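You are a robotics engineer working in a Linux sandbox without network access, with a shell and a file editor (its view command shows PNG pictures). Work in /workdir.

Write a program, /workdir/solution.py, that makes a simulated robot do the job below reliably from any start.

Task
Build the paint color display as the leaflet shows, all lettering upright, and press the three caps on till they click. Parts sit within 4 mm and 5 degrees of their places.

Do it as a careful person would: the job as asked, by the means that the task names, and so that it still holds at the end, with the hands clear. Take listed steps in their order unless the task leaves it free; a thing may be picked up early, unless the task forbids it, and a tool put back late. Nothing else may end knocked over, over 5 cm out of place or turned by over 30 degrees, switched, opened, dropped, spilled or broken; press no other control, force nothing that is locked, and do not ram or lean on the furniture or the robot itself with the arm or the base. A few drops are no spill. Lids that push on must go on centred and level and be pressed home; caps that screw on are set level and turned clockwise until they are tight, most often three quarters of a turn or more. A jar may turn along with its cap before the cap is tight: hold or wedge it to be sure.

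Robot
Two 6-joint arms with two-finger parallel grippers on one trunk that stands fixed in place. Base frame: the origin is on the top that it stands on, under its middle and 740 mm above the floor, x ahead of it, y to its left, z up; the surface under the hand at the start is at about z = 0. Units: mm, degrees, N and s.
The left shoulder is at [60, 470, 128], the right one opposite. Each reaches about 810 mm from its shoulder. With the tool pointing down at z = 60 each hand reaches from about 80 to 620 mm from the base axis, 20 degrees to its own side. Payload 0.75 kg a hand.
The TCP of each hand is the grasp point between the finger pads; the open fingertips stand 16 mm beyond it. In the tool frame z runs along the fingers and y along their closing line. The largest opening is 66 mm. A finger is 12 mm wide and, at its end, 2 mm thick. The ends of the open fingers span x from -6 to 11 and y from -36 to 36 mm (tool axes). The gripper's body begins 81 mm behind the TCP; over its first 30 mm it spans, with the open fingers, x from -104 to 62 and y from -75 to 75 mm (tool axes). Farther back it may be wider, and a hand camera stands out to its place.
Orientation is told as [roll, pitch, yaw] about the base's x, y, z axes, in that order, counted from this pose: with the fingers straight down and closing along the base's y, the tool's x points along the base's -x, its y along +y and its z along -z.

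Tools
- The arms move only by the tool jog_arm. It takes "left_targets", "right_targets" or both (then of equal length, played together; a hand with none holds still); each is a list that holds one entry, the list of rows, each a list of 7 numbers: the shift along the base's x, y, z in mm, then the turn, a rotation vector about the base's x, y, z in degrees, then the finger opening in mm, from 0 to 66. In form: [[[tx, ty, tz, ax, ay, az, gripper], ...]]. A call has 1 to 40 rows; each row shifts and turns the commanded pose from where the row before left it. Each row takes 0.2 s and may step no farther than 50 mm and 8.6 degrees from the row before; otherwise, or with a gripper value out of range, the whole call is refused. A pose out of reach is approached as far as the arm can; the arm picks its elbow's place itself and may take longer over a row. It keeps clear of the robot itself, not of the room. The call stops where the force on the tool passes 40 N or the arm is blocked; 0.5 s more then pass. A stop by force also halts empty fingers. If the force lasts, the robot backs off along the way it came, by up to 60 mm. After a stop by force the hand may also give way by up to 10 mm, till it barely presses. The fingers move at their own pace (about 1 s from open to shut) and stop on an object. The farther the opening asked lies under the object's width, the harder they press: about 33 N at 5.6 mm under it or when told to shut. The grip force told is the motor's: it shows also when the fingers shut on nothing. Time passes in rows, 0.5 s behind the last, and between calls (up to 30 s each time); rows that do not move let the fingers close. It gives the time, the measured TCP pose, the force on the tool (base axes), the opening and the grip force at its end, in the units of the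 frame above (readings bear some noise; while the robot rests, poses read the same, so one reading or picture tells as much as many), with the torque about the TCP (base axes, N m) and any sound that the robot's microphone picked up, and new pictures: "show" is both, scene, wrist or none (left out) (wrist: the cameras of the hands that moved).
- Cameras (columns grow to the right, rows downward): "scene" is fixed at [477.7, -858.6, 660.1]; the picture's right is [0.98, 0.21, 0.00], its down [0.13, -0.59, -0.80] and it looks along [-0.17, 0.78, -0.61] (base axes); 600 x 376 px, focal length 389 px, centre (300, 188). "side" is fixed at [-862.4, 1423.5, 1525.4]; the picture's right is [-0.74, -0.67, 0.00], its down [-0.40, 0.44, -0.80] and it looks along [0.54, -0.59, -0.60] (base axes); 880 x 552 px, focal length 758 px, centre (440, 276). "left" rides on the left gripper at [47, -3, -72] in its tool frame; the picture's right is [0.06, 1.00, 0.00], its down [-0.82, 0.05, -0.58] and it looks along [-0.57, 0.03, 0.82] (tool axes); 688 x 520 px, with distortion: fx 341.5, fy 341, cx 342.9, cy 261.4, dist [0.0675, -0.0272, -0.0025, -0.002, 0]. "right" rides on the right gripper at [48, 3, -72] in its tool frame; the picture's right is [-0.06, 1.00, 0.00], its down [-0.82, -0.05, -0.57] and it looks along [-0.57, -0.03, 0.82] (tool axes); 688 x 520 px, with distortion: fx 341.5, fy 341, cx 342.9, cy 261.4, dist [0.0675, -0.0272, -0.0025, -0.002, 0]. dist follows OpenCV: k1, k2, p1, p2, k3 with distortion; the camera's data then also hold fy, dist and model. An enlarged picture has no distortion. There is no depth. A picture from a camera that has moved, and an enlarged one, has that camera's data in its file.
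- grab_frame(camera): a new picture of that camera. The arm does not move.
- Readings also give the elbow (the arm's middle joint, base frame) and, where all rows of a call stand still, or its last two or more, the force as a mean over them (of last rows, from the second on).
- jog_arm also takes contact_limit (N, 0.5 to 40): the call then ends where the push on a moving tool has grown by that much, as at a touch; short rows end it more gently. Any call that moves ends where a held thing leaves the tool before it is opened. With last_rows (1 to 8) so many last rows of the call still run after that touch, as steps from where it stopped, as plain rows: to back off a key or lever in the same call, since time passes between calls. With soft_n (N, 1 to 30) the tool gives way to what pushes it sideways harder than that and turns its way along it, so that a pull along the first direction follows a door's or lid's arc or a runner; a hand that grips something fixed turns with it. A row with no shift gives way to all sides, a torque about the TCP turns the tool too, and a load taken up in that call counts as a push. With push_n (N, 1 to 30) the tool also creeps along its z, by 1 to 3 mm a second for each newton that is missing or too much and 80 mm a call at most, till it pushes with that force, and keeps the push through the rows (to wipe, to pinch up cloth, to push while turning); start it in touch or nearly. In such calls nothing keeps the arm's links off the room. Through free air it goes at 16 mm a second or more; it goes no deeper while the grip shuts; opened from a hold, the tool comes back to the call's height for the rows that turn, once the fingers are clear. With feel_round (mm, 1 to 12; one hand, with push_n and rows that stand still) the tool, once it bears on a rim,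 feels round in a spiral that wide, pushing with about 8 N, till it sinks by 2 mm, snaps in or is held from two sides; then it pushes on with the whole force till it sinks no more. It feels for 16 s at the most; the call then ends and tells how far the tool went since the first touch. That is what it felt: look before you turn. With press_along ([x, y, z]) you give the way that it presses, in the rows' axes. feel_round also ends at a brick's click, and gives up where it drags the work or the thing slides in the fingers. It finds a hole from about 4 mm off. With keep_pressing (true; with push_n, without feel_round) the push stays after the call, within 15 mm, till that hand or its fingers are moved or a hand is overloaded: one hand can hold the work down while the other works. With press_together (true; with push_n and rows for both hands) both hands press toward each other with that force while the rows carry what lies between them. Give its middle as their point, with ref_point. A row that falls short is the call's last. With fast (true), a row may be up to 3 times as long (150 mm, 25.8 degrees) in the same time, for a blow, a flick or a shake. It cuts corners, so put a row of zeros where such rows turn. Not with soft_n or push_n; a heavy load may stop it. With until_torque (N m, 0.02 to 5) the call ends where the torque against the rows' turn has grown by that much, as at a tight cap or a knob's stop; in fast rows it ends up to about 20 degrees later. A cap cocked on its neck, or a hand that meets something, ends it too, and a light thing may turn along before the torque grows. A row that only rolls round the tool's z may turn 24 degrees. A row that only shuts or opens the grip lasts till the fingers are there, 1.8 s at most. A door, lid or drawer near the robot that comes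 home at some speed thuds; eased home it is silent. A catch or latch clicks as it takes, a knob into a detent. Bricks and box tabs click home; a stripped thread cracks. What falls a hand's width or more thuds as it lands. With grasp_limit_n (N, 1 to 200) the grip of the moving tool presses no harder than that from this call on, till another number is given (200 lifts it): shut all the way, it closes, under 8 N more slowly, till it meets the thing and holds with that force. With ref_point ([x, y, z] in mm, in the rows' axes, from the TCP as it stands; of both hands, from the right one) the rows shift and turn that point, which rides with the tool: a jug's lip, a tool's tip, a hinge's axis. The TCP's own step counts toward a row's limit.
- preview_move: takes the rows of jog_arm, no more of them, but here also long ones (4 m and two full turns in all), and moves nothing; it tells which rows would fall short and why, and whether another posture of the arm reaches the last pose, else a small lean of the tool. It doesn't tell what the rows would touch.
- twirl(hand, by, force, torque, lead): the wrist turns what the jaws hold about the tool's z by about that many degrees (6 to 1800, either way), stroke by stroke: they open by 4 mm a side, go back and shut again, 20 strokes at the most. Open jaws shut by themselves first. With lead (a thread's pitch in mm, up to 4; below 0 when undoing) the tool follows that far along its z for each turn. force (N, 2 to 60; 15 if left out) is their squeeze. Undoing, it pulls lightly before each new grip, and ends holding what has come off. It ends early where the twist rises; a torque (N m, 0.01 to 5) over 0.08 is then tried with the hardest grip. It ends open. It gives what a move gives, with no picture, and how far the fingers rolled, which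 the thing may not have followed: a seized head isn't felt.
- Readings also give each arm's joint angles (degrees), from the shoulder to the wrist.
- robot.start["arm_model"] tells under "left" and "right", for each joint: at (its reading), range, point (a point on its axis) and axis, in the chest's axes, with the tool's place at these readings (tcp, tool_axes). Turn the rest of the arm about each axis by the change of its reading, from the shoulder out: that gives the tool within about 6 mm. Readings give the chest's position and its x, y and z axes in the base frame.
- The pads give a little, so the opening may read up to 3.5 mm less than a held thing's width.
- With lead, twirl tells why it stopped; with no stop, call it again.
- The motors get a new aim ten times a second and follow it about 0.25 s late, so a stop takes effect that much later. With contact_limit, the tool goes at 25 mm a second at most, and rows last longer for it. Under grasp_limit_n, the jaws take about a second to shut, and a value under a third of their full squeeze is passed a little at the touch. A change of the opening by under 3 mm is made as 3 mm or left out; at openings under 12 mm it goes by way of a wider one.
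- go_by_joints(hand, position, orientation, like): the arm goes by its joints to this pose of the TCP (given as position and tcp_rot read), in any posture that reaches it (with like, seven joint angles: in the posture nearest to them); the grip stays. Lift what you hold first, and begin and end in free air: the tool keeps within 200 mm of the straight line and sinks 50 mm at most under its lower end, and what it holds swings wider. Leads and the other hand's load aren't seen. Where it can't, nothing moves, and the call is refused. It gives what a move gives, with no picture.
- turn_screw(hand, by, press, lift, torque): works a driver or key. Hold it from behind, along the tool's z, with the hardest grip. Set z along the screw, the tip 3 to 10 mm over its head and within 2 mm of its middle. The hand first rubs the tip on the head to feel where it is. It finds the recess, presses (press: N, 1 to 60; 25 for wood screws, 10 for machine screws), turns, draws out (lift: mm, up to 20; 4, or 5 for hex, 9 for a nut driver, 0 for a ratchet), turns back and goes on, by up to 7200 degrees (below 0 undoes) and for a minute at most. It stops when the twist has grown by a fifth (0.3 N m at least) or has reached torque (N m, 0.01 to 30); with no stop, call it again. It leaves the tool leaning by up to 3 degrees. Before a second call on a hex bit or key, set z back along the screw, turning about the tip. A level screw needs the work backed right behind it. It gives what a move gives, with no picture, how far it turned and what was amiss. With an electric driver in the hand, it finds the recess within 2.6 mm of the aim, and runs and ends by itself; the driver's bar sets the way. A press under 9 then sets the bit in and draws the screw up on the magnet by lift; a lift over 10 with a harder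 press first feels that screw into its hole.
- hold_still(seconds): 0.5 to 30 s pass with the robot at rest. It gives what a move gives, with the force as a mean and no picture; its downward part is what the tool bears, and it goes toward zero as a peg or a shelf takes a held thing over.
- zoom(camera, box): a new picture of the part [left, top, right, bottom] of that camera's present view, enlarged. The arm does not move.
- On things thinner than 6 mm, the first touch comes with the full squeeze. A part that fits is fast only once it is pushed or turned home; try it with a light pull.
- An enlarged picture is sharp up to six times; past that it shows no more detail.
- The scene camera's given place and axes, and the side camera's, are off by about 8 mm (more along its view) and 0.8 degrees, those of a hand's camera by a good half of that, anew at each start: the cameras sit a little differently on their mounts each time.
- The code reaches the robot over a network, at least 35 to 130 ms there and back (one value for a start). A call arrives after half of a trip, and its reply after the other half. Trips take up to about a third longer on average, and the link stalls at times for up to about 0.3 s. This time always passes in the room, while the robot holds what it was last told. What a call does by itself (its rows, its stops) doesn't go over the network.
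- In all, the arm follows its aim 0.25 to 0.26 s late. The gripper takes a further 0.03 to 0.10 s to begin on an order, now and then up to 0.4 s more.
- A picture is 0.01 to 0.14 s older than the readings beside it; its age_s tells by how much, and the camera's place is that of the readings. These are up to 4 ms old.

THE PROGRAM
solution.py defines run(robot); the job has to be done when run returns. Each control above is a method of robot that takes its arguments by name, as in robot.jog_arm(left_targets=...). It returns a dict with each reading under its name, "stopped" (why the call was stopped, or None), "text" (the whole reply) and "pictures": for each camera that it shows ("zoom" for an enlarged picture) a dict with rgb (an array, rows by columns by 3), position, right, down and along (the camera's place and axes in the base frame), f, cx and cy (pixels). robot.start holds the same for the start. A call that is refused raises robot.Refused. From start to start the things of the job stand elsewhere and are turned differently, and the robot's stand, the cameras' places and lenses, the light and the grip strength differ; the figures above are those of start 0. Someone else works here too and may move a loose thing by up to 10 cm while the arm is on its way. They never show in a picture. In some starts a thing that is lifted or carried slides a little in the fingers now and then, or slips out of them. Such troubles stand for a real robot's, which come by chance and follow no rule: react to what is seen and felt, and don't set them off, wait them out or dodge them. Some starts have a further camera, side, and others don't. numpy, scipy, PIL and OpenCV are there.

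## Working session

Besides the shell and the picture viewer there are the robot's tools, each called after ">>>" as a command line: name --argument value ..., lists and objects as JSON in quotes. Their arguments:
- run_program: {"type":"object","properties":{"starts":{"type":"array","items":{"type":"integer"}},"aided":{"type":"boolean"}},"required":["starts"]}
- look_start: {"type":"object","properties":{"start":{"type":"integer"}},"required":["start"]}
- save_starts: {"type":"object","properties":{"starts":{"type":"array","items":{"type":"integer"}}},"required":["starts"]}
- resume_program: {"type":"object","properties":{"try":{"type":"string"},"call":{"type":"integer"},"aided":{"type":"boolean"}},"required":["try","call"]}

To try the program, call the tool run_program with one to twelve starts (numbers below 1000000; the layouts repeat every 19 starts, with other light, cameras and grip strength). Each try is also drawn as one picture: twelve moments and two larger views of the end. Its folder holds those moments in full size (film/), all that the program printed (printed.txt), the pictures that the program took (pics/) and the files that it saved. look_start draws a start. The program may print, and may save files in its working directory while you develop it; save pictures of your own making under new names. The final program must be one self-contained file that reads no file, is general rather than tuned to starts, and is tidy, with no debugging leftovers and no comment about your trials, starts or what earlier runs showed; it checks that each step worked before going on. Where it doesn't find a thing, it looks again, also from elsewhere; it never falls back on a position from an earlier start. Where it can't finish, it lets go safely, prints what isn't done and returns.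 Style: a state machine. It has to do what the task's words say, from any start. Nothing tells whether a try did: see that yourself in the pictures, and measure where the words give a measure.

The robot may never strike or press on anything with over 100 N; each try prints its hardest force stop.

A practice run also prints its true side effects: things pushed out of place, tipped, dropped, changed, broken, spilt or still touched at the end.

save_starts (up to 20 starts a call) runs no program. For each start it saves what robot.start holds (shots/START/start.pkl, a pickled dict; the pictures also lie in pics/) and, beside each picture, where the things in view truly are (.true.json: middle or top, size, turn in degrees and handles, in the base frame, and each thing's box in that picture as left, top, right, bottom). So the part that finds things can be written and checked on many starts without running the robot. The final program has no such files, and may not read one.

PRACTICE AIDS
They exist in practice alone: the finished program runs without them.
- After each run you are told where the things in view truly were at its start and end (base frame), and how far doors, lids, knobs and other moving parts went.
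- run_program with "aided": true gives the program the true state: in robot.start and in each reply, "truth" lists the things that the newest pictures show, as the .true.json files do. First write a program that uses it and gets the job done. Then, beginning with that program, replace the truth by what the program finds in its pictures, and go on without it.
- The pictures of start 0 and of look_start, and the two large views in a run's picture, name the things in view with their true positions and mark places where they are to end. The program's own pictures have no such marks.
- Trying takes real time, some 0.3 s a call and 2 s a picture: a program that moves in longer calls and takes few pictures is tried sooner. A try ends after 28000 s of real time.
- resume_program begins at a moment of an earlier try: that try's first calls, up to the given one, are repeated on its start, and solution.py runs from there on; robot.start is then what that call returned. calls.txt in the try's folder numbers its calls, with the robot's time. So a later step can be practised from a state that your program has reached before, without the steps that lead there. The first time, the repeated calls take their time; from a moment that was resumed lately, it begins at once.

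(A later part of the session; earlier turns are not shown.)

```bash
cd /workdir; cat src/80_skills.py src/87_fitting.py
```

```text
# ---------------------------------------------------------------------------- getting about and looking

SURVEY = [(220, 60, 300, 10, 0), (330, 130, 290, 8, 0), (120, 170, 300, 12, -80), (130, 290, 310, 22, 0),
          (280, 300, 300, 15, 0), (260, 500, 300, 17, 20), (430, 470, 280, 14, 0), (430, 280, 270, 5, 0)]
PARK = {hand: pose(DOWN, [250, 430 * SIDE[hand], 300]) for hand in HANDS}


class Scout:
    """Moves the arms through free space and brings their cameras to bear."""

    def __init__(self, robot):
        self.belief = belief = Belief(robot.start)
        self.plinth, _, holder, _ = (belief.add(name, name) for name in ("plinth", "tray", "holder", "leaflet"))
        self.seats = leaflet_steps()
        self.parts = [belief.add(seat.name, seat.kind)
                      for seat in sorted(self.seats, key=lambda seat: -SHAPES[seat.kind].size.max())]
        for k, post in enumerate(part for part in self.parts if part.kind == "post"):
            belief.put(post, holder, shift([(k - 1) * HOLDER_PITCH, HOLDER_ROW, 93 - HOLDER_TOP]),
                       spread([0.7, 0.7, 0.3], [0.5, 0.5, 1.0]))
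            post.known = False
        self.arms, self.eyes = Arms(robot, belief), Eyes(robot, belief)
        self.fixed_cameras = [camera for camera in belief.camera if camera not in HANDS]
        self.rng = np.random.default_rng(0)

    def held(self, hand):
        return next((thing for thing in self.parts if thing.parent == hand), None)

    def go(self, hand, T):
        """Takes a clear way to a pose of the tool."""
        belief, goal, opening = self.belief, self.belief.joints_for(hand, T), self.belief.opening[hand]
        if joint_room(goal) < -3 * DEG:
            raise Setback(f"the {hand} arm cannot reach that far")
        if abs(goal - belief.joints[hand]).max() < 0.5 * DEG:
            return
        try:
            corners = Space(belief, hand).route(goal, opening, thorough=False)
        except Setback:
            if T is not PARK[hand] and not self.held(OTHER[hand]):
                self.go(OTHER[hand], PARK[OTHER[hand]])
            corners = Space(belief, hand).route(goal, opening)
        tight = min(Space(belief, hand).clearance(q, opening) for q in (belief.joints[hand], goal)) < 8
        self.arms.anchor(hand)
        self.arms.sweep(hand, corners, 20 if tight else 30 if self.held(hand) else 45)
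        self.arms.relax(hand)

    def go_with(self, hand, T, opening):
        """Goes to a pose with an empty hand and sets its opening, at whichever end is the safe one."""
        if opening < self.belief.opening[hand] - 1.5:
            self.arms.set_grip(hand, opening)
        self.go(hand, T)
        if opening > self.belief.opening[hand] + 1.5:
            self.arms.set_grip(hand, opening)

    def park(self):
        for hand in sorted(HANDS, key=lambda hand: -self.belief.tool(hand)[1, 3] * SIDE[hand]):
            self.go(hand, PARK[hand])

    def reach_boxes(self, hand, poses):
        joints = [self.belief.joints_for(hand, T) for T in poses]
        return Boxes.join(self.belief.arm_boxes(hand, q, OPEN) for q in joints if q is not None)

    def make_room(self, hand, poses):
        """Parks the idle arm if it is close to where the other one is going to work."""
        other = OTHER[hand]
        if not self.held(other) and self.reach_boxes(hand, poses).gap(self.belief.arm_boxes(other), 60) < 60:
            self.go(other, PARK[other])

    def withdraw(self, hand):
        """Backs an empty hand away from what is near it, by the way that leaves most room."""
        belief, tool = self.belief, self.belief.tool(hand)
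        space, best = Space(belief, hand), (-np.inf, None)
        for way in (-tool[:3, 2], Z, unit(Z - tool[:3, 2])):
            least = np.inf
            for far in (8, 16, 25, 35, 45, 55, 65, 75):
                q = belief.joints_for(hand, shift(way * far) @ tool)
                if joint_room(q) < -3 * DEG:
                    break
                room = space.clearance(q, belief.opening[hand])
                least = min(least, room)
                if far >= 25:
                    best = max(best, (least + 0.3 * min(room, 20) - 0.02 * far, way * far), key=lambda entry: entry[0])
        if best[1] is not None:
            self.arms.slide(hand, shift(best[1]) @ tool, 8, free=False)

    def lift(self, hand, least=0.0):
        """Raises a held part until it is free of its guides."""
        tool, space = self.belief.tool(hand), Space(self.belief, hand)
        goals = [shift(Z * height) @ tool for height in np.arange(least, 170, 10)]
        goal = next((T for T in goals if space.load.at(T).gap(space.solids) > 6), goals[0])
        if apart(tool, goal)[0] > 1:
            self.arms.slide(hand, goal, 5, free=False)

    def survey(self, again=False):
        """Looks over the table with all cameras; a second time from other poses, till all is found."""
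        belief = self.belief
        self.park()
        for camera in self.fixed_cameras if again else []:
            self.eyes.study(camera)
        for hand in ("right", "left"):
            for place in SURVEY:
                x, y, z, pitch, yaw = self.rng.normal(place, np.array([30, 30, 10, 6, 25]) * again)
                T = pose(rot(Z * yaw * SIDE[hand] * DEG) @ rot(Y * pitch * DEG) @ DOWN, [x, y * SIDE[hand], z])
                if (self.eyes.missing() or not again) and Space(belief, hand).cost(T, OPEN) < np.inf:
                    self.go_with(hand, T, OPEN)
                    self.eyes.study(hand, calibrating=True)
            self.go(hand, PARK[hand])
        for camera in [] if again else self.fixed_cameras:
            self.eyes.study(camera, calibrating=True)

    def search_round(self, thing):
        """Looks at the table round the place where a thing was last known to be."""
        points, used = np.array([[*self.belief.where(thing)[:2, 3], 25]]), []
        for hand in sorted(HANDS, key=lambda hand: -points[0, 1] * SIDE[hand]) * 2:
            if thing in self.eyes.missing() and self.watch(hand, points, np.diag([1, 1, 0]), used):
                self.eyes.study(hand)

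    def _viewpoints(self, hand, points, shunned, used, more):
        """Poses from which a hand's camera sees the points anew, and across the shunned directions."""
        belief, target, options = self.belief, points.mean(0), []
        things, robot = belief.thing_boxes(), Boxes.join([belief.arm_boxes(OTHER[hand]), MAST])
        for azimuth, elevation, far in itertools.product(np.arange(0, 360, 20) * DEG, np.array([12, 28, 45, 62]) * DEG,
                                                         (200, 270, 360, 470)):
            ray = -rot(Z * azimuth) @ rot(Y * -elevation) @ X
            eye, level = target - far * ray, unit(np.cross(Z, ray))
            shown = 1 - (things.hide(eye, points, 16) | robot.hide(eye, points, 3)).mean()
            worth = shown ** 2 * (1.1 - ray @ shunned @ ray) * 450 / (far + 250)
            worth *= np.prod([0.5 for place in used if ray @ unit(target - place) > 0.9])
            for slant, roll in itertools.product((12 * DEG, 27 * DEG), np.arange(0, 360, 60) * DEG):
                R = rot(ray * roll) @ np.c_[np.cross(level, ray), level, ray] @ rot(Y * slant)
                T = pose(R, eye - R @ belief.mount[hand][:3, 3])
                q = inverse(hand, T)
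                if joint_room(q) > 4 * DEG:
                    options.append((worth - 0.03 * (strain(q) + abs(q - belief.joints[hand]).max()), T))
        space = Space(belief, hand, more=more)
        for _, T in sorted(options, key=lambda option: -option[0])[:600]:
            q = belief.joints_for(hand, T)
            if joint_room(q) > 0 and space.clearance(q, OPEN) > 22:
                yield T

    def watch(self, hand, points, shunned, used, more=()):
        """Brings a hand's camera to bear on some points and notes its place; says whether it could."""
        belief = self.belief
        for T in itertools.islice(self._viewpoints(hand, points, shunned, used, more), 0, 12, 3):
            try:
                Space(belief, hand).route(belief.joints_for(hand, T), belief.opening[hand], thorough=False)
            except Setback:
                continue
            self.go_with(hand, T, OPEN)
            used.append(belief.where(belief.camera[hand])[:3, 3])
            return True
        return False

    def watch_thing(self, hand, thing, used):
        """Brings a hand's camera to bear on a thing's broad side."""
        T = self.belief.where(thing)
        shunned = T[:3, :3] @ np.diag([0, 0, 1] if thing.kind == "post" else [1, 0, 0.6]) @ T[:3, :3].T
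        return self.watch(hand, apply(T, thing.shape.skin[0][:12]), shunned * (thing.kind != "cap"), used)
# ---------------------------------------------------------------------------- fitting a part into its seat

class Fitting:
    """The steps that take a held part into its seat and make sure that it is home."""

    def __init__(self, worker, thing, seat):
        self.worker, self.belief, self.arms, self.eyes = worker, worker.belief, worker.arms, worker.eyes
        self.thing, self.seat, self.plinth, self.hand = thing, seat, worker.plinth, thing.parent
        planner = Planner(self.belief, self.plinth, thing)
        _, self.spin, self.release = planner.placing(seat, self.hand, planner.picks()[0].grip)
        self.arms.heard, self.left = "", False

    @property
    def clicked(self):
        return self.seat.kind == "cap" and "snap" in self.arms.heard

    @property
    def home(self):
        far, turned = np.linalg.norm(self.offset().reshape(2, 3), axis=1)
        return self.clicked if self.seat.kind == "cap" else far < 3 and turned < 4 * DEG

    @property
    def _tips(self):
        """The part's tips in the tool's frame."""
        return apply(self.thing.local, self.seat.tips)

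    @property
    def _mouths(self):
        """Where the tips meet their guides."""
        return apply(shift(Z * self.seat.entry) @ self.seat.pose(self.belief, self.plinth) @ self.spin, self.seat.tips)

    @property
    def _gaps(self):
        return apply(self.belief.tool(self.hand), self._tips) - self._mouths

    @property
    def _depth(self):
        return -self._gaps[:, 2].mean()

    def _tool_at(self, height):
        """The tool's pose with the part upright at a height above its seat."""
        return shift(Z * height) @ self.seat.pose(self.belief, self.plinth) @ self.spin @ inv(self.thing.local)

    def _raised(self, above):
        """The tool's pose from which a swing brings the tips down to the mouths from that far above."""
        q = self.belief.joints_for(self.hand, self._tool_at(self.seat.entry))
        if q is None:
            raise Setback(f"the place for the {self.seat.name} is out of reach")
        return self.belief.tool(self.hand, self.arms.swung(self.hand, self._tips, self._mouths[0, 2] + above, q))

    def _swing(self, above):
        self.arms.swing(self.hand, self._tips, self._mouths[0, 2] + above)

    def _doubt(self):
        """The covariance of the tips against their guides, along the table's axes."""
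        R, total = self.belief.where(self.thing)[:3, :3], np.zeros((3, 3))
        guides = [post.thing for post in self.seat.posts] or [self.plinth]
        for tip, guide in zip(self.seat.tips, (guides[0], guides[-1])):
            J = R @ adjoint(shift(-tip))[:3]
            total += J @ self.belief.doubt(self.thing, guide) @ J.T / len(self.seat.tips)
        return total

    def _sight(self, camera):
        """Measures the held part and the display in enlarged views; says whether both were seen."""
        T, seen = self.belief.where(self.thing), False
        cuts = [np.vstack([apply(T, self.thing.shape.skin[0]), self._mouths])]
        if self.seat.kind == "post" and camera in HANDS:
            cuts.append(np.vstack([apply(T, self.seat.tips), self._mouths]))
        for points in cuts:
            scan = self.eyes.close(camera, points, 28)
            if scan:
                seen |= all([self.worker.track_display(scan), self.eyes.review(scan, self.thing)])
        return seen

    def _measure(self, shunned):
        """Looks from several sides till the part is well known against its guides."""
        watcher, used = OTHER[self.hand], []
        seen = int(self._sight(self.worker.fixed_cameras[0]))
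        for attempt in range(4):
            sizes, ways = np.linalg.eigh(self._doubt() * np.outer([1, 1, 0.5], [1, 1, 0.5]))
            if attempt >= 2 and seen >= 2 and sizes[-1] < 0.7 ** 2:
                break
            points = np.vstack([apply(self.belief.where(self.thing), [*self.seat.tips, (0, 0, 0)]), self._mouths])
            if self.worker.watch(watcher, points, np.outer(ways[:, -1], ways[:, -1]), used, [shunned]):
                if self._sight(watcher):
                    seen += 1
                else:
                    self.eyes.study(watcher)
        if not seen:
            raise Setback(f"the {self.seat.name} is not seen over its place")

    def hover(self):
        """Brings the part over its seat and measures it there."""
        thing, seat, gripped = self.thing, self.seat, self.thing.local
        poses = [shift(self.belief.where(self.plinth)[:3, 1] * seat.aside) @ self._raised(seat.fence + 15),
                 self._tool_at(self.release)]
        self.worker.make_room(self.hand, poses)
        self.worker.go(self.hand, poses[0])
        self.belief.loosen(thing, in_own_axes(spread([1.0, 0.05, 1.0], [0.1, 2.0, 0.1]), thing.local))
        self._measure(self.worker.reach_boxes(self.hand, poses))
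        far, turned = untwist(gripped @ inv(thing.local)).reshape(2, 3)
        say('in hand', far, turned / DEG)
        if np.linalg.norm(far) > 5 or np.linalg.norm(turned) > 6 * DEG:
            raise Setback(f"the {seat.name} has slid in the fingers")
        if apart(self.belief.tool(self.hand), self._raised(seat.fence + 15))[0] > 25:
            raise Setback(f"the place for the {seat.name} has moved")

    def enter(self):
        """Lines the part up and swings its tips into their guides."""
        arms, hand, seat = self.arms, self.hand, self.seat
        if apart(self.belief.tool(hand), self._raised(seat.fence + 12))[0] > 8:
            arms.slide(hand, self._raised(seat.fence + 13), 4)
        miss = arms.align(hand, self._tool_at(seat.entry + seat.fence / 3), self._tips, 0.7, 11 + seat.fence * 2 / 3)
        if miss < 1.8:
            if seat.fence:
                self._swing(10)
            self._sight(OTHER[hand])
            miss = arms.align(hand, self._tool_at(seat.entry), self._tips, 0.45, 10)
        say('aligned', round(miss, 2), 'h', round(-self._depth, 1), 'sd', np.sqrt(np.diag(self._doubt())))
        if miss > 1.5:
            raise Setback(f"the {seat.name} does not come into line")
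        for depth in (7, 13):
            self._swing(-depth)
            self._sight(OTHER[hand])
            say('seen: depth', round(self._depth, 1), self._gaps.ravel())
            if np.linalg.norm(self._gaps[:, :2], axis=1).max() > (4.5 if seat.kind == "cap" else 2.8):
                break
            if self._depth > 4:
                return
        raise Setback(f"the {seat.name} did not enter")

    def lower(self):
        """Takes the part down its guides and lets go."""
        belief, arms, hand, seat = self.belief, self.arms, self.hand, self.seat
        way = (self.release or -4) - seat.entry + self._depth
        arms.slide(hand, shift(Z * way) @ belief.tool(hand), 3, free=False)
        say('down: height', round(seat.entry - self._depth, 1), 'release', self.release)
        if seat.kind == "cap":
            self._snap(hand)
        elif not self.release and self._depth < seat.entry - 2.5:
            arms.push(hand, 8)
        if self._depth < 5:
            raise Setback(f"the {seat.name} does not go down")
        self.worker.release(hand, seat.play)
        self.leave()
        self.worker.withdraw(hand)

    def leave(self):
        """Takes it that the part has left the fingers for its seat."""
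        T = inv(self.belief.where(self.plinth)) @ self.seat.pose(self.belief, self.plinth) @ self.spin
        self.belief.put(self.thing, self.plinth, T, spread([0.5, 0.5, 0.5], [0.7, 0.7, 1.0]))
        self.worker.unsettle(1.0, 0.3)
        self.left = True

    def _snap(self, hand):
        """Presses down, harder each time, till a cap is heard to click."""
        for force in (10, 16, 22, 28):
            if not self.clicked:
                self.arms.push(hand, force)

    def _place(self):
        """The seat's pose in the plinth's frame, turned the way that the part is."""
        T = inv(self.belief.where(self.plinth)) @ self.seat.pose(self.belief, self.plinth)
        return min((T @ spin for spin in self.seat.turns()), key=lambda place: apart(place, self.thing.local)[1])

    def offset(self):
        """The shift and turn of the part from its seat."""
        return untwist(inv(self._place()) @ self.thing.local)

    def behold(self):
        """Looks for the part in its guides, at any height; says whether it is there.

        For a cap that has clicked it is enough that the rail under it is seen in its place.
        """
        belief, thing, used, coloured = self.belief, self.thing, [], 0
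        rail = next(seat.thing for seat in self.worker.seats if seat.kind == "rail")
        for attempt, hand in enumerate([OTHER[self.hand]] * 3 + [self.hand]):
            if attempt and not self.worker.watch_thing(hand, thing, used):
                continue
            scan = self.eyes.close(hand, apply(belief.where(thing), thing.shape.skin[0]), 35)
            if scan and (self.worker.track_display(scan) or attempt):
                places = [shift(Z * height) @ self._place() for height in np.arange(0, self.seat.entry + 5, 5)]
                if self.clicked and self.eyes.track(scan, rail) or self.eyes.find_among(scan, thing, places):
                    return True
                filled, shown = scan.fill(thing, belief.where(self.plinth) @ places[0])
                coloured += filled > 0.85 and shown > 0.5
        return coloured >= 2

    def press(self):
        """Presses the part home with the shut fingertips, on its higher end."""
        belief, arms, offset, size = self.belief, self.arms, self.offset(), self.thing.shape.size
        along = -np.sign(offset[4]) * min(size[0] / 2 - 22, 60) * (abs(offset[4]) > DEG and self.seat.kind != "cap")
        self.hand = self.worker.touch(self.thing, apply(belief.where(self.thing), [along, 0, size[2] / 2]), [-8 * Z])
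        if self.seat.kind == "cap":
            self._snap(self.hand)
        else:
            arms.slide(self.hand, shift(Z * -10) @ belief.tool(self.hand), 2, free=False)
        self.worker.unsettle(1.0, 0.3)
        self.worker.withdraw(self.hand)
```

```bash
cd /workdir; cat src/60_motion.py; cat dev/main.py dev/hooks.py dev/b.sh dev/off.py | head -300
```

```text
# ---------------------------------------------------------------------------- moving the arms

class Arms:
    """Moves the arms along paths of joint readings.

    Friction holds each joint short of its aim, so the aim leads by an amount that depends on
    the way the joint turns.  The amounts are trimmed as the arm is seen to move, for long moves
    and for fine ones apart.
    """

    def __init__(self, robot, belief):
        self.robot, self.belief = robot, belief
        self.reading = robot.start
        self.aim = dict(belief.joints)
        self.anchored = dict.fromkeys(HANDS, False)
        self.way = {hand: np.zeros(6, int) for hand in HANDS}
        self.trim = {hand: np.zeros((2, 6)) for hand in HANDS}
        self.fine = {hand: np.array([[0, -0.17, -0.35, 0, 0, 0], [0, 0.05, -0.15, 0, 0, 0]]) * DEG for hand in HANDS}
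        self.grip = dict.fromkeys(HANDS, OPEN)
        self.heard = ""

    def _take(self, reply):
        self.reading = reply
        self.heard += str(reply.get("heard") or "")
        for hand in HANDS:
            self.belief.take_joints(hand, read_joints(reply, hand))
            self.belief.opening[hand] = reply[hand + "_gripper_width"]

    @staticmethod
    def _leads(q):
        """How far the aim has to lie beyond each joint for it to turn down (row 0) or up (row 1)."""
        reach = UPPER_ARM * np.sin(q[1] + BEND) + FOREARM * np.sin(q[1] + q[2])
        return np.array([[-0.13, -0.0056 * (reach - 70), -0.55, -0.13, -0.16, -0.2],
                         [0.15, -0.002 * (reach - 300), -0.03, 0.18, 0.14, 0.2]]) * DEG

    def _lead(self, hand, q, way):
        return (self._leads(q) + self.trim[hand])[way, np.arange(6)]

    def _play(self, hand, aims, **options):
        """Sends aims as rows; raises a Setback if the robot does not go through with them."""
        rows, T = [], forward(hand, self.aim[hand])
        for aim in aims:
            before, T = T, forward(hand, aim)
            step, spin = T[:3, 3] - before[:3, 3], unrot(T[:3, :3] @ before[:3, :3].T) / DEG
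            parts = int(max(np.linalg.norm(step) / 49, np.linalg.norm(spin) / 8.5)) + 1
            rows += [[*(step / parts).tolist(), *(spin / parts).tolist(), float(self.grip[hand])]] * parts
        for first in range(0, len(rows), 40):
            self._take(self.robot.jog_arm(**{hand + "_targets": [rows[first:first + 40]]}, **options))
            trouble = self.reading["stopped"] or next((key for key in self.reading if "out of reach" in key), None)
            if trouble:
                self.aim[hand], self.anchored[hand] = self.belief.joints[hand], False
                raise Setback(f"the {hand} arm stopped: {trouble}")
        self.aim[hand] = aims[-1]

    def anchor(self, hand):
        """Makes the robot's commanded pose known, by giving it outright.  For free air."""
        if self.anchored[hand]:
            return
        aim = self.belief.joints[hand] + self._lead(hand, self.belief.joints[hand], np.ones(6, int)) / 2
        T = forward(hand, aim)
        R = T[:3, :3] @ DOWN
        angles = np.degrees([np.arctan2(R[2, 1], R[2, 2]), -np.arcsin(R[2, 0]), np.arctan2(R[1, 0], R[0, 0])])
        try:
            self._take(self.robot.go_by_joints(hand=hand, position=T[:3, 3].tolist(), orientation=angles.tolist(),
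                                               like=list(self.reading[hand + "_joint angles"])))
        except self.robot.Refused:
            return
        self.aim[hand], self.anchored[hand] = aim, True

    def _aims(self, hand, path, here):
        """The aims for a path; a joint that turns round first gets time to take up its slack."""
        aims, way = [], self.way[hand]
        for q in path:
            turned = np.where(abs(q - here) > 1e-4, q > here, way).astype(int)
            if not aims and (turned != way).any():
                aims += [here + 0.85 * self._lead(hand, here, turned) + 0.15 * self._lead(hand, here, way)] * 2
            way, here = turned, q
            aims.append(q + self._lead(hand, q, way))
        self.way[hand] = way
        return aims + aims[-1:] * 2

    def follow(self, hand, path, free=True):
        """Goes through joint readings, one for each row.  In free air the leads are trimmed."""
        start = self.belief.joints[hand]
        self._play(hand, self._aims(hand, path, start))
        if free and self.anchored[hand]:
            late = path[-1] - path[len(path) * 3 // 4 - 1] if len(path) > 1 else path[-1] - start
            clear = (abs(late) > 0.25 * DEG) & ((late > 0) == self.way[hand])
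            short = np.clip(path[-1] - self.belief.joints[hand], -0.5 * DEG, 0.5 * DEG)
            self.trim[hand][self.way[hand], np.arange(6)] += 0.25 * short * clear

    def sweep(self, hand, corners, pace):
        """Goes straight in the joints from corner to corner, by at most `pace` mm a row."""
        path, here = [], self.belief.joints[hand]
        for corner in corners:
            shares = np.linspace(0, 1, 9)
            poses = [forward(hand, here + s * (corner - here)) for s in shares]
            far, turned = np.max([apart(a, b) for a, b in zip(poses, poses[1:])], 0) * 8
            count = int(1.3 * max(far / pace, turned / (8 * DEG))) + 2
            t = np.arange(1, count + 1) / count
            path += [here + s * (corner - here) for s in t - 0.3 * np.sin(2 * np.pi * t) / (2 * np.pi)] + [corner]
            here = corner
        self.follow(hand, path[:-1])

    def line(self, hand, start, goal, pace):
        """The joint readings along a straight line of the tool."""
        step, spin = goal[:3, 3] - start[:3, 3], unrot(start[:3, :3].T @ goal[:3, :3])
        count = int(max(np.linalg.norm(step) / pace, np.linalg.norm(spin) / (0.4 * pace * DEG))) + 1
        path = [self.belief.joints_for(hand, pose(start[:3, :3] @ rot(spin * s), start[:3, 3] + step * s))
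                for s in np.arange(1, count + 1) / count]
        if min(joint_room(q) for q in path) < -4 * DEG:
            raise Setback(f"the {hand} arm cannot reach that far")
        return path

    def slide(self, hand, goal, pace=8.0, free=True):
        self.follow(hand, self.line(hand, self.belief.tool(hand), goal, pace), free)

    def _nudge(self, hand, change):
        """Turns some joints a little; the aims of the others go to where friction holds them."""
        here = self.belief.joints[hand]
        way = self.way[hand] = np.where(change == 0, self.way[hand], change > 0).astype(int)
        leads = self._leads(here) + self.fine[hand]
        aim = here + np.where(change == 0, leads.mean(0), change + leads[way, np.arange(6)])
        self._play(hand, [(aim + self.aim[hand]) / 2, aim, aim])

    def relax(self, hand):
        self._nudge(hand, np.zeros(6))

    def swung(self, hand, points, height, q=None):
        """Joint readings with the shoulder turned till the tool's points are at a height."""
        q = (self.belief.joints[hand] if q is None else q).copy()
        for _ in range(3):
            _, _, tool, axes, pivots = self.belief.true_links(hand, q)
            middle = apply(tool, points).mean(0)
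            q[1] += (height - middle[2]) / np.cross(axes[1], middle - pivots[1])[2]
        return q

    def swing(self, hand, points, height):
        """Raises or lowers points of the tool by the shoulder alone, which keeps them in line."""
        self._nudge(hand, self.swung(hand, points, height) - self.belief.joints[hand])

    def align(self, hand, goal, points, within, above=None, tries=18):
        """Corrects the other joints till a swing brings the tool's points onto the goal's.

        The points stay at their height, or that far above the goal.  The joints move by jerks,
        so the wrist's, with their short levers, do most of it.  Gives the miss that is left.
        """
        wanted = apply(goal, points)
        level = apply(self.belief.tool(hand), points)[:, 2].mean() if above is None else wanted[:, 2].mean() + above
        for attempt in range(tries + 1):
            _, _, tool, axes, pivots = self.belief.true_links(hand, self.swung(hand, points, wanted[:, 2].mean()))
            at = apply(tool, points)
            miss = np.linalg.norm((wanted - at) * [1, 1, 0.5], axis=1).max()
            tilt = unrot(goal[:3, :3] @ tool[:3, :3].T)
            if miss < within + 0.06 * max(attempt - 4, 0) and np.linalg.norm(tilt) < 1.2 * DEG or attempt == tries:
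                return miss
            J = np.cross(axes[:, None], at - pivots[:, None]).reshape(6, -1).T / np.sqrt(len(points))
            change = self._fewest_joints(np.vstack([J, 25 * axes.T]),
                                         np.r_[(wanted - at).ravel() / np.sqrt(len(points)), 25 * tilt])
            change[1] = self._keep_height(hand, points, change, level)
            meant = self.belief.joints[hand] + change
            self._nudge(hand, change)
            gains = np.where((np.arange(2)[:, None] == self.way[hand]) | (change == 0), 0.2, 0.06)
            self.fine[hand] += gains * np.clip(meant - self.belief.joints[hand], -0.5 * DEG, 0.5 * DEG)

    @staticmethod
    def _fewest_joints(J, error):
        """The change of the joints that removes an error best, given that each one that moves adds its own."""
        lever, best = np.linalg.norm(J, axis=0) * [1, 0, 1, 1, 1, 1], (np.inf, None)
        for chosen in filter(any, itertools.product((False, True), repeat=5)):
            moving, change = np.array([chosen[0], True, *chosen[1:]]), np.zeros(6)
            change[moving] = np.linalg.solve(J[:, moving].T @ J[:, moving] + 100 * np.eye(moving.sum()),
                                             J[:, moving].T @ error)
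            cost = ((J @ change - error) ** 2).sum() + ((0.07 * DEG * lever[moving]) ** 2).sum()
            best = min(best, (cost, change), key=lambda entry: entry[0])
        return best[1]

    def _keep_height(self, hand, points, change, level):
        """The shoulder's turn that keeps the points near a level while the other joints change."""
        _, _, tool, axes, pivots = self.belief.true_links(hand)
        middle = apply(tool, points).mean(0)
        rise = np.cross(axes, middle - pivots)[:, 2]
        gained = middle[2] - level + rise @ change - rise[1] * change[1]
        return 0.0 if -2 < gained < 3 else -gained / rise[1]

    def push(self, hand, force, step=0 * Z):
        """Presses straight down for a few seconds, and then draws the tool along by a level step."""
        aims, T = [self.aim[hand]] * 14, forward(hand, self.aim[hand])
        aims += [inverse(hand, shift(step * share) @ T) for share in np.linspace(0, 1, int(np.linalg.norm(step) / 4))]
        self._play(hand, aims, push_n=force, press_along=[0, 0, -1])
        self.aim[hand], self.anchored[hand] = self.belief.joints[hand], False

    def set_grip(self, hand, opening):
        """Opens or shuts the fingers and returns the opening that they come to."""
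        self.grip[hand] = opening
        self._play(hand, [self.aim[hand]] * 2)
        return self.belief.opening[hand]
def gd(h):
    if h is None: return ''
    g=h.grip; T=g.tool@PAD; z=T[:3,2]
    return f"{h.hand[0].upper()}{'E' if abs(g.tool[2,1])>.7 else ''}x{T[0,3]:.0f}p{np.degrees(np.arccos(min(1,abs(z[1] if abs(g.tool[2,1])>.7 else z[2])))):.0f}{'' if np.allclose(h.skew,np.eye(4)) else 'skew'}{'tight' if h.spare<SPARE else ''}"
def truth_line(job):
    b=job.belief; pl=[t for t in DEV['truth'] if t['name']=='display plinth']
    if not pl: return
    P=inv(pose(rot(Z*pl[0]['yaw']*DEG),pl[0]['centre'])); out=[]
    for t in DEV['truth']:
        p=apply(P,t['centre'])
        if t is not pl[0] and abs(p[0])<135 and abs(p[1])<50: out.append(f"{t['name'].split()[0]}{np.round(p).astype(int).tolist()}y{(t['yaw']-pl[0]['yaw']+90)%180-90:.0f}t{t.get('tilt',0)}".replace(' ',''))
    say('TRUTH plinth',pl[0]['centre'],pl[0]['yaw'],*out)
def _state(name):
    f=getattr(Job,name)
    @functools.wraps(f)
    def g(self):
        flush_overlay(); n=sum(s.thing is not None for s in self.seats); p=self.plan
        if name=='choose' and n!=DEV.get('n_done'): truth_line(self); DEV['n_done']=n
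        if n>=STOP and name=='choose': return None
        if name=='look_ahead': say('FOUND',[t.name for t in self.belief.things if not t.known],{t.name:round(v) for t,v in self.worker.eyes.fronts.items()},[t.name for t in self.worker.eyes.unread])
        if name not in('choose','enter','lower'): say('STATE',name,n,self.seat and self.seat.name,*[t.name+'?' for t in self.strays],*([p.thing.name,f'{p.cost:.1f}',gd(p.first),p.way,gd(p.second)] if name in('pick','hover','hand_over','set_down') else []),f'cpu {time.process_time():.0f}')
        if name not in('survey','choose','lower'): save_job(self)
        return f(self)
    setattr(Job,name,g)
for _n in [n for n,f in vars(Job).items() if callable(f) and n not in('run','__init__') and not n.startswith('_')]: _state(_n)
def run(robot):
    robot=Wrap(robot)
    try:
        if RESUME:
            job=load_job(RESUME,robot); DEV['calls']=int(RESUME[-8:-4])
            for a,b in zip(job.seats,leaflet_steps()): a.__dict__.update({k:v for k,v in b.__dict__.items() if k not in('thing','posts')})
        else: job=Job(robot)
        experiment(job) if 'experiment' in globals() else job.run()
    except Exception:
        import traceback; print(traceback.format_exc())
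    flush_overlay(); say('END',f"{time.time()-DEV['t0']:.0f}s wall"); print(' '*2500)
_sweep0=Arms.sweep
def _sweep(self,hand,corners,pace):
    held=[t for t in self.belief.things if t.parent==hand]
    rng=DEV.setdefault('rng',np.random.default_rng(int(os.getcwd().split('start')[1].split('_')[0])+DEV['calls']))
    if held and DROPP and not getattr(held[0],'dropped',0) and rng.uniform()<DROPP:
        held[0].dropped=1; here=self.belief.joints[hand]; k=int(rng.integers(len(corners))); a=([here]+list(corners))[k]
        _sweep0(self,hand,list(corners[:k])+[a+rng.uniform(.1,1)*(corners[k]-a)],pace)
        say('DROP',held[0].name,np.round(self.belief.where(held[0])[:3,3])); self.set_grip(hand,50.); self.robot.hold_still(seconds=1); self.set_grip(hand,0.)
        self.aim[hand],self.anchored[hand]=self.belief.joints[hand],False; raise Setback('test drop')
    _sweep0(self,hand,corners,pace)
Arms.sweep=_sweep
_disc0=Eyes.discover
def _disc(self,scan,thing):
    r=_disc0(self,scan,thing)
    if r and thing.tumbled:
        T=self.belief.where(thing); t=min(DEV['truth'],key=lambda t:np.linalg.norm(t['centre']-T[:3,3]),default=None)
        say('REFOUND',thing.name,np.round(T[:3,3]),f"t{np.degrees(np.arccos(np.clip(T[2,2],-1,1))):.0f}",'nearest',t and (t['name'],t['centre'],t.get('tilt')))
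    return r
Eyes.discover=_disc
# ======== development hooks (never in the final program)
import pickle,time,os,json,sys
np.set_printoptions(precision=2,suppress=True,linewidth=200)
KEEP=True
DEV=dict(n=0,truth=[],calls=0,t0=time.time(),pending=None,time=0)
def say(*a): print(f"[{DEV['calls']} {DEV['time']:.0f}s]",*a,flush=True)
class Wrap:
    def __init__(s,r): s._r=r; s.start=r.start; s.Refused=r.Refused; DEV['truth']=r.start.get('truth') or []
    def __getattr__(s,n):
        f=getattr(s._r,n)
        def g(**k):
            DEV['calls']+=1; r=f(**k); DEV['time']=r.get('time_s',DEV['time'])
            if r.get('truth'): DEV['truth']=r['truth']
            for key in r:
                if 'sound' in key or 'heard' in key: say('SOUND',key,r[key])
            if r.get('stopped'): say('STOPPED',r['stopped'])
            return r
        return g
def flush_overlay():
    p=DEV['pending']
    if not p: return
    if p.get('raw') and KEEP:
        os.makedirs('raw',exist_ok=True); v=p['view']; pickle.dump((v.camera,v.f,v.centre,cv2.imencode('.jpg',v.rgb,[1,97])[1],p['raw']),open(f"raw/{p['n']:04d}.pkl",'wb'))
    DEV['pending']=None; im=np.clip(p['view'].rgb*1.25,0,255).astype(np.uint8); txt=[]
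    for name,px,m,ok,t in p['fits']:
        for u,k in zip(px,m): cv2.circle(im,tuple(np.round(u).astype(int)),1,((0,255,0) if ok else (0,200,255)) if k>.4 else (255,0,0),-1)
        txt.append(t)
    if p['view'].camera in HANDS: im=np.ascontiguousarray(im[::-1,::-1])
    cv2.putText(im,f"{p['n']} {p['view'].camera}",(4,16),0,.6,(255,0,255),2)
    os.makedirs('ov',exist_ok=True); cv2.imwrite(f"ov/{p['n']:04d}.jpg",im[...,::-1],[1,88])
    say(f"  pic{p['n']} {p['view'].camera} f{p['view'].f:.0f}",' '.join(txt))
_scan0=Eyes._scan
def _scan(self,view):
    flush_overlay(); DEV['pending']=dict(view=view,n=DEV['calls'],fits=[]); return _scan0(self,view)
Eyes._scan=_scan
def note_fit(f,ok):
    p=DEV['pending']
    if p and f.view is p['view'] and hasattr(f,'match') and len(f.match)==len(f.pixels):
        d=untwist(inv(f.expected)@f.pose)
        if p['view'].f>400: p.setdefault('raw',[]).append((f.thing.name,f.thing.kind,f.pose,f.support,ok,(f.screens.centre,f.screens.axes,f.screens.half)))
        p['fits'].append((f.thing.name,f.pixels,f.match,ok,f"{'' if ok else '!'}{f.thing.name}:{f.support:.2f}/{f.surprise:.1f}"+(f"/{np.linalg.norm(d[:3]):.1f}mm" if f.thing.kind!='fingers' else '')))
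_acc0=Fit.accept
def _acc(f): note_fit(f,True); _acc0(f)
Fit.accept=_acc
_run0=Fit.run
def _run(f,start=None):
    DEV.setdefault('last',f); return _run0(f,start)
Fit.run=_run
_track0=Eyes.track
def _track(self,scan,thing,*a,**k):
    DEV.pop('last',None); r=_track0(self,scan,thing,*a,**k)
    if r is False: note_fit(DEV['last'],False)
    return r
Eyes.track=_track
def dump_belief(b,name):
    d=dict(P=b.P,error=b.error,joints=b.joints,opening=b.opening,mount=b.mount,
        frames={k:{n:f.local for n,f in getattr(b,k).items()} for k in('base','camera','fingers')},
        things=[(t.name,t.kind,t.known,t.parent if t.parent is None or t.parent in HANDS else b.things.index(t.parent),t.local) for t in b.things])
    pickle.dump(d,open(name,'wb'))
def save_job(job):
    """pickles the job's whole state for a resume at this call"""
    sk=job.worker; os.makedirs('state',exist_ok=True); sh={id(v):k for k,v in SHAPES.items()}
    class P(pickle.Pickler):
        def persistent_id(s,o):
            if o is job.robot: return 'robot'
            if id(o) in sh: return 'shape:'+sh[id(o)]
            if o is sk.eyes.frames: return 'frames'
            if o is sk.arms.reading: return 'reading'
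            if isinstance(o,type) and o.__name__ in CLASSES: return 'class:'+o.__name__
    def flat(o): return o
    d=dict(job=job,frames={c:dict(f=v.f,centre=v.centre,size=v.size,valid=np.packbits(v.valid)) for c,v in sk.eyes.frames.items()})
    P(open(f"state/{DEV['calls']:04d}.pkl",'wb')).dump(d)
CLASSES={'Job','Worker','Belief','Frame','Arms','Eyes','Seat','Plan','Hold','Grip','Boxes','Fitting'}
def load_job(path,robot):
    frames={}
    class U(pickle.Unpickler):
        def persistent_load(s,k):
            return robot if k=='robot' else frames if k=='frames' else robot.start if k=='reading' else SHAPES[k[6:]] if k.startswith('shape') else globals()[k[6:]]
    d=U(open(path,'rb')).load()
    for c,v in d['frames'].items():
        w=View.__new__(View); w.camera,w.f,w.centre,w.size=c,v['f'],v['centre'],v['size']; w.valid=np.unpackbits(v['valid'])[:w.size.prod()].reshape(w.size[::-1])>0; frames[c]=w
    return d['job']
MOVES=[]
_play0=Arms._play
def _play(self,hand,aims,**o):
    e=dict(call=DEV['calls']+1,hand=hand,aim0=self.aim[hand].copy(),aims=np.array(aims),q0=self.belief.joints[hand].copy(),way=self.way[hand].copy(),opt=o,anch=self.anchored[hand],why=sys._getframe(1).f_code.co_name+'<'+sys._getframe(2).f_code.co_name,trim=self.trim[hand].copy(),grip=self.grip[hand])
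    try: _play0(self,hand,aims,**o)
    finally:
        e.update(q1=self.belief.joints[hand].copy(),force=self.reading.get(hand+'_force'),torque=self.reading.get(hand+'_wrist_torque'),raw=self.reading.get(hand+'_joint angles'),width=self.belief.opening[hand])
        with open('moves.pkl','ab') as f: pickle.dump(e,f)
Arms._play=_play
#!/bin/bash
# dev/b.sh [stop] [run call]: dev build
cd /workdir
R=None; [ -n "$2" ] && R="'/workdir/runs/$2/state/$(printf %04d $3).pkl'"
(echo "STOP=${1:-99}; RESUME=$R; DROPP=${DROPP:-0}"; cat dev/main.py $EXP) > /tmp/main.py; python dev/build.py /tmp/main.py
"""offline access to a saved job state: job=state('025_start31',159)"""
exec(open('/workdir/dev/lib.py').read())
import os
def say(*a): print(*a)
_h=open('/workdir/dev/hooks.py').read(); exec(_h[_h.index('CLASSES='):])
_m=open('/workdir/dev/main.py').read(); exec(_m[:_m.index('def truth_line')])
class Fake:
    start={}
    class Refused(Exception): pass
def state(run,n=None):
    Frame.tumbled=False
    fs=sorted(glob.glob(f'/workdir/runs/{run}/state/*.pkl')); fs=[f for f in fs if n is None or int(f[-8:-4])<=n]
    print('state',fs[-1][-8:]); job=load_job(fs[-1],Fake)
    for a,b in zip(job.seats,leaflet_steps()): a.__dict__.update({k:v for k,v in b.__dict__.items() if k not in('thing','posts')})
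    return job
def nearest(b,hand,q=None,opening=None):
    q=b.joints[hand] if q is None else q; opening=b.opening[hand] if opening is None else opening
    up,fo,to=b.true_links(hand,q)[:3]; parts=dict(upper=UPPER_BOX.at(up),fore=FORE_BOX.at(fo),palm=PALM.at(to),fingers=finger_boxes(opening).at(to))
    for t in b.things:
        if t.parent==hand: parts['load']=t.shape.boxes.at(to@t.local)
    obs={t.name+str(k):t.shape.boxes.at(b.where(t)) for k,t in enumerate(b.things) if t.known and t.parent!=hand}; obs.update(mast=MAST,feet=ARM_FEET,room=TABLE,wall=wall(b),other=b.arm_boxes(OTHER[hand]).grown(4))
    r=[(round(p.gap(o),1),pn,on) for pn,p in parts.items() for on,o in obs.items()]+[(round(p.gap(parts['upper']),1),pn,'upper') for pn,p in parts.items() if pn in('palm','fingers','load')]
    return [(float(a),x,y) for a,x,y in sorted(r)[:3]]
```

```bash
cd /workdir; ls runs | tail -12; for r in runs/043_*; do echo "== $r"; grep -v '^ *$' $r/printed.txt | grep -E 'DROP|REFOUND|Trace|Error|STOPPED|STATE (drag|let_go)|^[a-z]' | cut -c1-150 | uniq -c | awk '{$1=$1};1' | head -32; done
```

```text
042_start38006
042_start57007
042_start76009
042_start95010
043_start119
043_start120
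043_start122
043_start126
043_start127
043_start129
043_start132
043_start133
== runs/043_start119
1 [127 211s] DROP post [ 452. -237. 143.]
1 test drop
2 the post is not seen over its place
1 the post has slid in the fingers
1 [418 837s] DROP orange [359. -53. 234.]
1 test drop
1 the orange has slipped out
1 [429 850s] REFOUND orange [309. -67. 21.] t96 nearest ('orange sample slat', [311.0, -70.0, 23.0], 98)
1 the white has slid in the fingers
1 [680 1406s] DROP pink [ 399. -169. 224.]
1 test drop
1 the pink has slipped out
1 [692 1420s] REFOUND pink [ 382. -172. 39.] t91 nearest ('pink sample slat', [383.0, -174.0, 39.0], 90)
1 [692 1420s] STATE drag 10 pink cpu 188
1 [721 1501s] REFOUND pink [ 377. -170. 39.] t90 nearest ('pink sample slat', [379.0, -173.0, 39.0], 90)
1 [721 1501s] STATE drag 10 pink cpu 207
1 [753 1587s] REFOUND pink [ 371. -165. 42.] t89 nearest ('pink sample slat', [379.0, -170.0, 39.0], 90)
1 [753 1587s] STATE drag 10 pink cpu 224
1 [783 1672s] REFOUND pink [ 373. -163. 41.] t89 nearest ('pink sample slat', [378.0, -167.0, 39.0], 90)
1 [783 1672s] STATE drag 10 pink cpu 244
1 [813 1754s] REFOUND pink [ 372. -160. 41.] t89 nearest ('pink sample slat', [378.0, -165.0, 39.0], 90)
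1 [813 1754s] STATE drag 10 pink cpu 261
1 [845 1839s] REFOUND pink [ 383. -163. 35.] t91 nearest ('pink sample slat', [378.0, -163.0, 39.0], 90)
1 [845 1839s] STATE drag 10 pink cpu 278
1 [877 1932s] REFOUND pink [ 374. -157. 43.] t87 nearest ('pink sample slat', [378.0, -160.0, 39.0], 90)
1 [877 1932s] STATE let_go 10 pink cpu 290
1 not done: pink, rail, cap, cap, cap, sign
== runs/043_start120
1 [428 854s] DROP green [386. 113. 105.]
1 test drop
1 the green has slipped out
1 [437 864s] REFOUND green [399. 125. 4.] t90 nearest ('green sample slat', [400.0, 122.0, 5.0], 90)
1 [735 1485s] DROP cap [ 472. -200. 223.]
1 test drop
1 the cap has slipped out
1 [760 1527s] REFOUND cap [ 265. -201. 11.] t90 nearest ('china post cap', [266.0, -203.0, 11.0], 90)
1 the display is built
== runs/043_start122
1 [140 256s] DROP post [452. 23. 160.]
1 test drop
1 the post has slipped out
1 [170 316s] REFOUND post [192. 272. 11.] t92 nearest ('top rail', [180.0, 254.0, 6.0], 0)
1 the post is not in its place
1 [289 530s] STATE drag 1 post cpu 88
1 the post is not where it was
1 [305 564s] REFOUND post [505. 93. 67.] t94 nearest ('grooved post', [486.0, 89.0, 69.0], 93)
1 [373 721s] STATE drag 1 post cpu 124
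1 the post does not come into line
1 [507 988s] REFOUND post [309. 126. 9.] t90 nearest ('grooved post', [308.0, 126.0, 11.0], 90)
1 the post did not enter
1 the red is not home yet
1 the red is not in its place
1 [725 1416s] REFOUND red [529. 159. 5.] t90 nearest ('red sample slat', [520.0, 156.0, 5.0], 90)
1 [725 1416s] STATE drag 3 red cpu 214
1 no way to touch the red
1 [730 1442s] STATE drag 3 red cpu 223
1 [734 1453s] REFOUND red [521. 159. 5.] t91 nearest ('red sample slat', [520.0, 156.0, 5.0], 90)
1 no way to touch the red
1 [735 1453s] STATE drag 3 red cpu 233
1 no way to touch the red
1 [739 1468s] STATE drag 3 red cpu 237
1 no way to touch the red
1 [743 1476s] STATE drag 3 red cpu 243
1 no way to touch the red
1 [747 1486s] STATE drag 3 red cpu 248
1 no way to touch the red
1 [751 1495s] STATE drag 3 red cpu 253
1 no way to touch the red
1 [755 1504s] STATE drag 3 red cpu 258
1 no way to touch the red
== runs/043_start126
1 [102 158s] DROP post [ 345. -268. 159.]
1 test drop
1 the post has slipped out
1 [123 197s] REFOUND post [ 207. -168. 19.] t96 nearest ('grooved post', [213.0, -166.0, 18.0], 96)
1 [456 894s] DROP blue [409. 11. 231.]
1 test drop
1 the blue has slipped out
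1 [473 918s] REFOUND blue [512. 29. 12.] t117 nearest ('blue sample slat', [516.0, 33.0, 11.0], 117)
1 [492 981s] STATE drag 6 blue cpu 131
1 [522 1054s] REFOUND blue [503. 32. 5.] t91 nearest ('blue sample slat', [509.0, 36.0, 5.0], 90)
1 [522 1054s] STATE drag 6 blue cpu 151
1 [566 1181s] REFOUND blue [495. 85. 55.] t0 nearest ('blue sample slat', [505.0, 90.0, 44.0], 90)
1 [614 1271s] REFOUND blue [509. 70. 32.] t94 nearest ('blue sample slat', [505.0, 90.0, 44.0], 90)
1 the blue is not where it was
1 [643 1338s] REFOUND blue [492. 123. 18.] t84 nearest ('blue sample slat', [505.0, 90.0, 44.0], 90)
1 the blue is not where it was
1 [735 1549s] REFOUND blue [505. 125. 19.] t1 nearest ('blue sample slat', [505.0, 90.0, 44.0], 90)
1 the blue is not where it was
1 [823 1755s] REFOUND blue [497. 107. 28.] t99 nearest ('blue sample slat', [505.0, 90.0, 44.0], 90)
1 [882 1872s] STATE let_go 6 blue cpu 359
1 not done: blue, yellow, green, white, pink, rail, cap, cap, cap, sign
== runs/043_start127
1 [253 503s] DROP black [274. -32. 279.]
1 test drop
1 the black has slipped out
1 [264 515s] REFOUND black [370. -37. 11.] t83 nearest ('black sample slat', [374.0, -38.0, 14.0], 90)
1 the blue is not where it was
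1 the black is not home yet
1 the black is not in its place
1 [371 780s] REFOUND black [ 373. -117. 4.] t90 nearest ('black sample slat', [380.0, -116.0, 5.0], 90)
1 [372 780s] REFOUND blue [362. -13. 3.] t90 nearest ('blue sample slat', [368.0, -13.0, 5.0], 90)
1 [746 1606s] DROP cap [ 231. -144. 215.]
1 test drop
1 the cap has slipped out
1 [758 1619s] REFOUND cap [ 213. -170. 12.] t90 nearest ('china post cap', [219.0, -170.0, 11.0], 119)
1 [819 1750s] DROP cap [ 164. -305. 96.]
1 test drop
1 the cap has slipped out
1 [831 1762s] REFOUND cap [ 111. -179. 16.] t0 nearest ('title sign', [48.0, -176.0, 4.0], 90)
13 the cap did not enter
1 the cap is not seen over its place
1 the cap did not enter
1 the cap is not seen over its place
1 [1375 2770s] STATE let_go 13 cap cpu 390
1 not done: cap, cap, sign
== runs/043_start129
1 [127 220s] DROP post [ 231. -167. 152.]
1 test drop
1 the post has slipped out
1 the post is not in its place
1 [158 262s] REFOUND post [103. -25. 45.] t87 nearest ('grooved post', [188.0, -76.0, 99.0], 0)
1 the post did not enter
1 [229 379s] STATE drag 2 post cpu 57
9 the post is not seen over its place
1 the post did not enter
9 the post is not seen over its place
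1 [762 1153s] STATE let_go 2 post cpu 232
1 not done: post, red, black, orange, blue, yellow, green, white, pink, rail, cap, cap, cap, sign
== runs/043_start132
1 the post is not home yet
1 the post has slid in the fingers
1 the display is built
== runs/043_start133
1 the post has slid in the fingers
1 [588 1154s] DROP pink [418. -96. 225.]
1 test drop
1 the pink has slipped out
1 the pink is not in its place
1 [633 1222s] REFOUND pink [ 248. -112. 6.] t90 nearest ('pink sample slat', [252.0, -114.0, 11.0], 100)
1 [693 1349s] DROP rail [298. -1. 117.]
1 test drop
1 the rail has slipped out
1 [704 1362s] REFOUND rail [298. -2. 6.] t1 nearest ('top rail', [299.0, -5.0, 6.0], 0)
1 [805 1568s] DROP cap [ 305. -162. 105.]
1 test drop
1 the cap has slipped out
1 [821 1590s] REFOUND cap [274. 12. 11.] t90 nearest ('red sample slat', [404.0, 6.0, 50.0], 0)
1 [833 1636s] DROP cap [394. -42. 242.]
1 test drop
1 the cap has slipped out
1 [840 1640s] STATE let_go 13 cap cap? cpu 411
1 not done: cap, cap, sign
```

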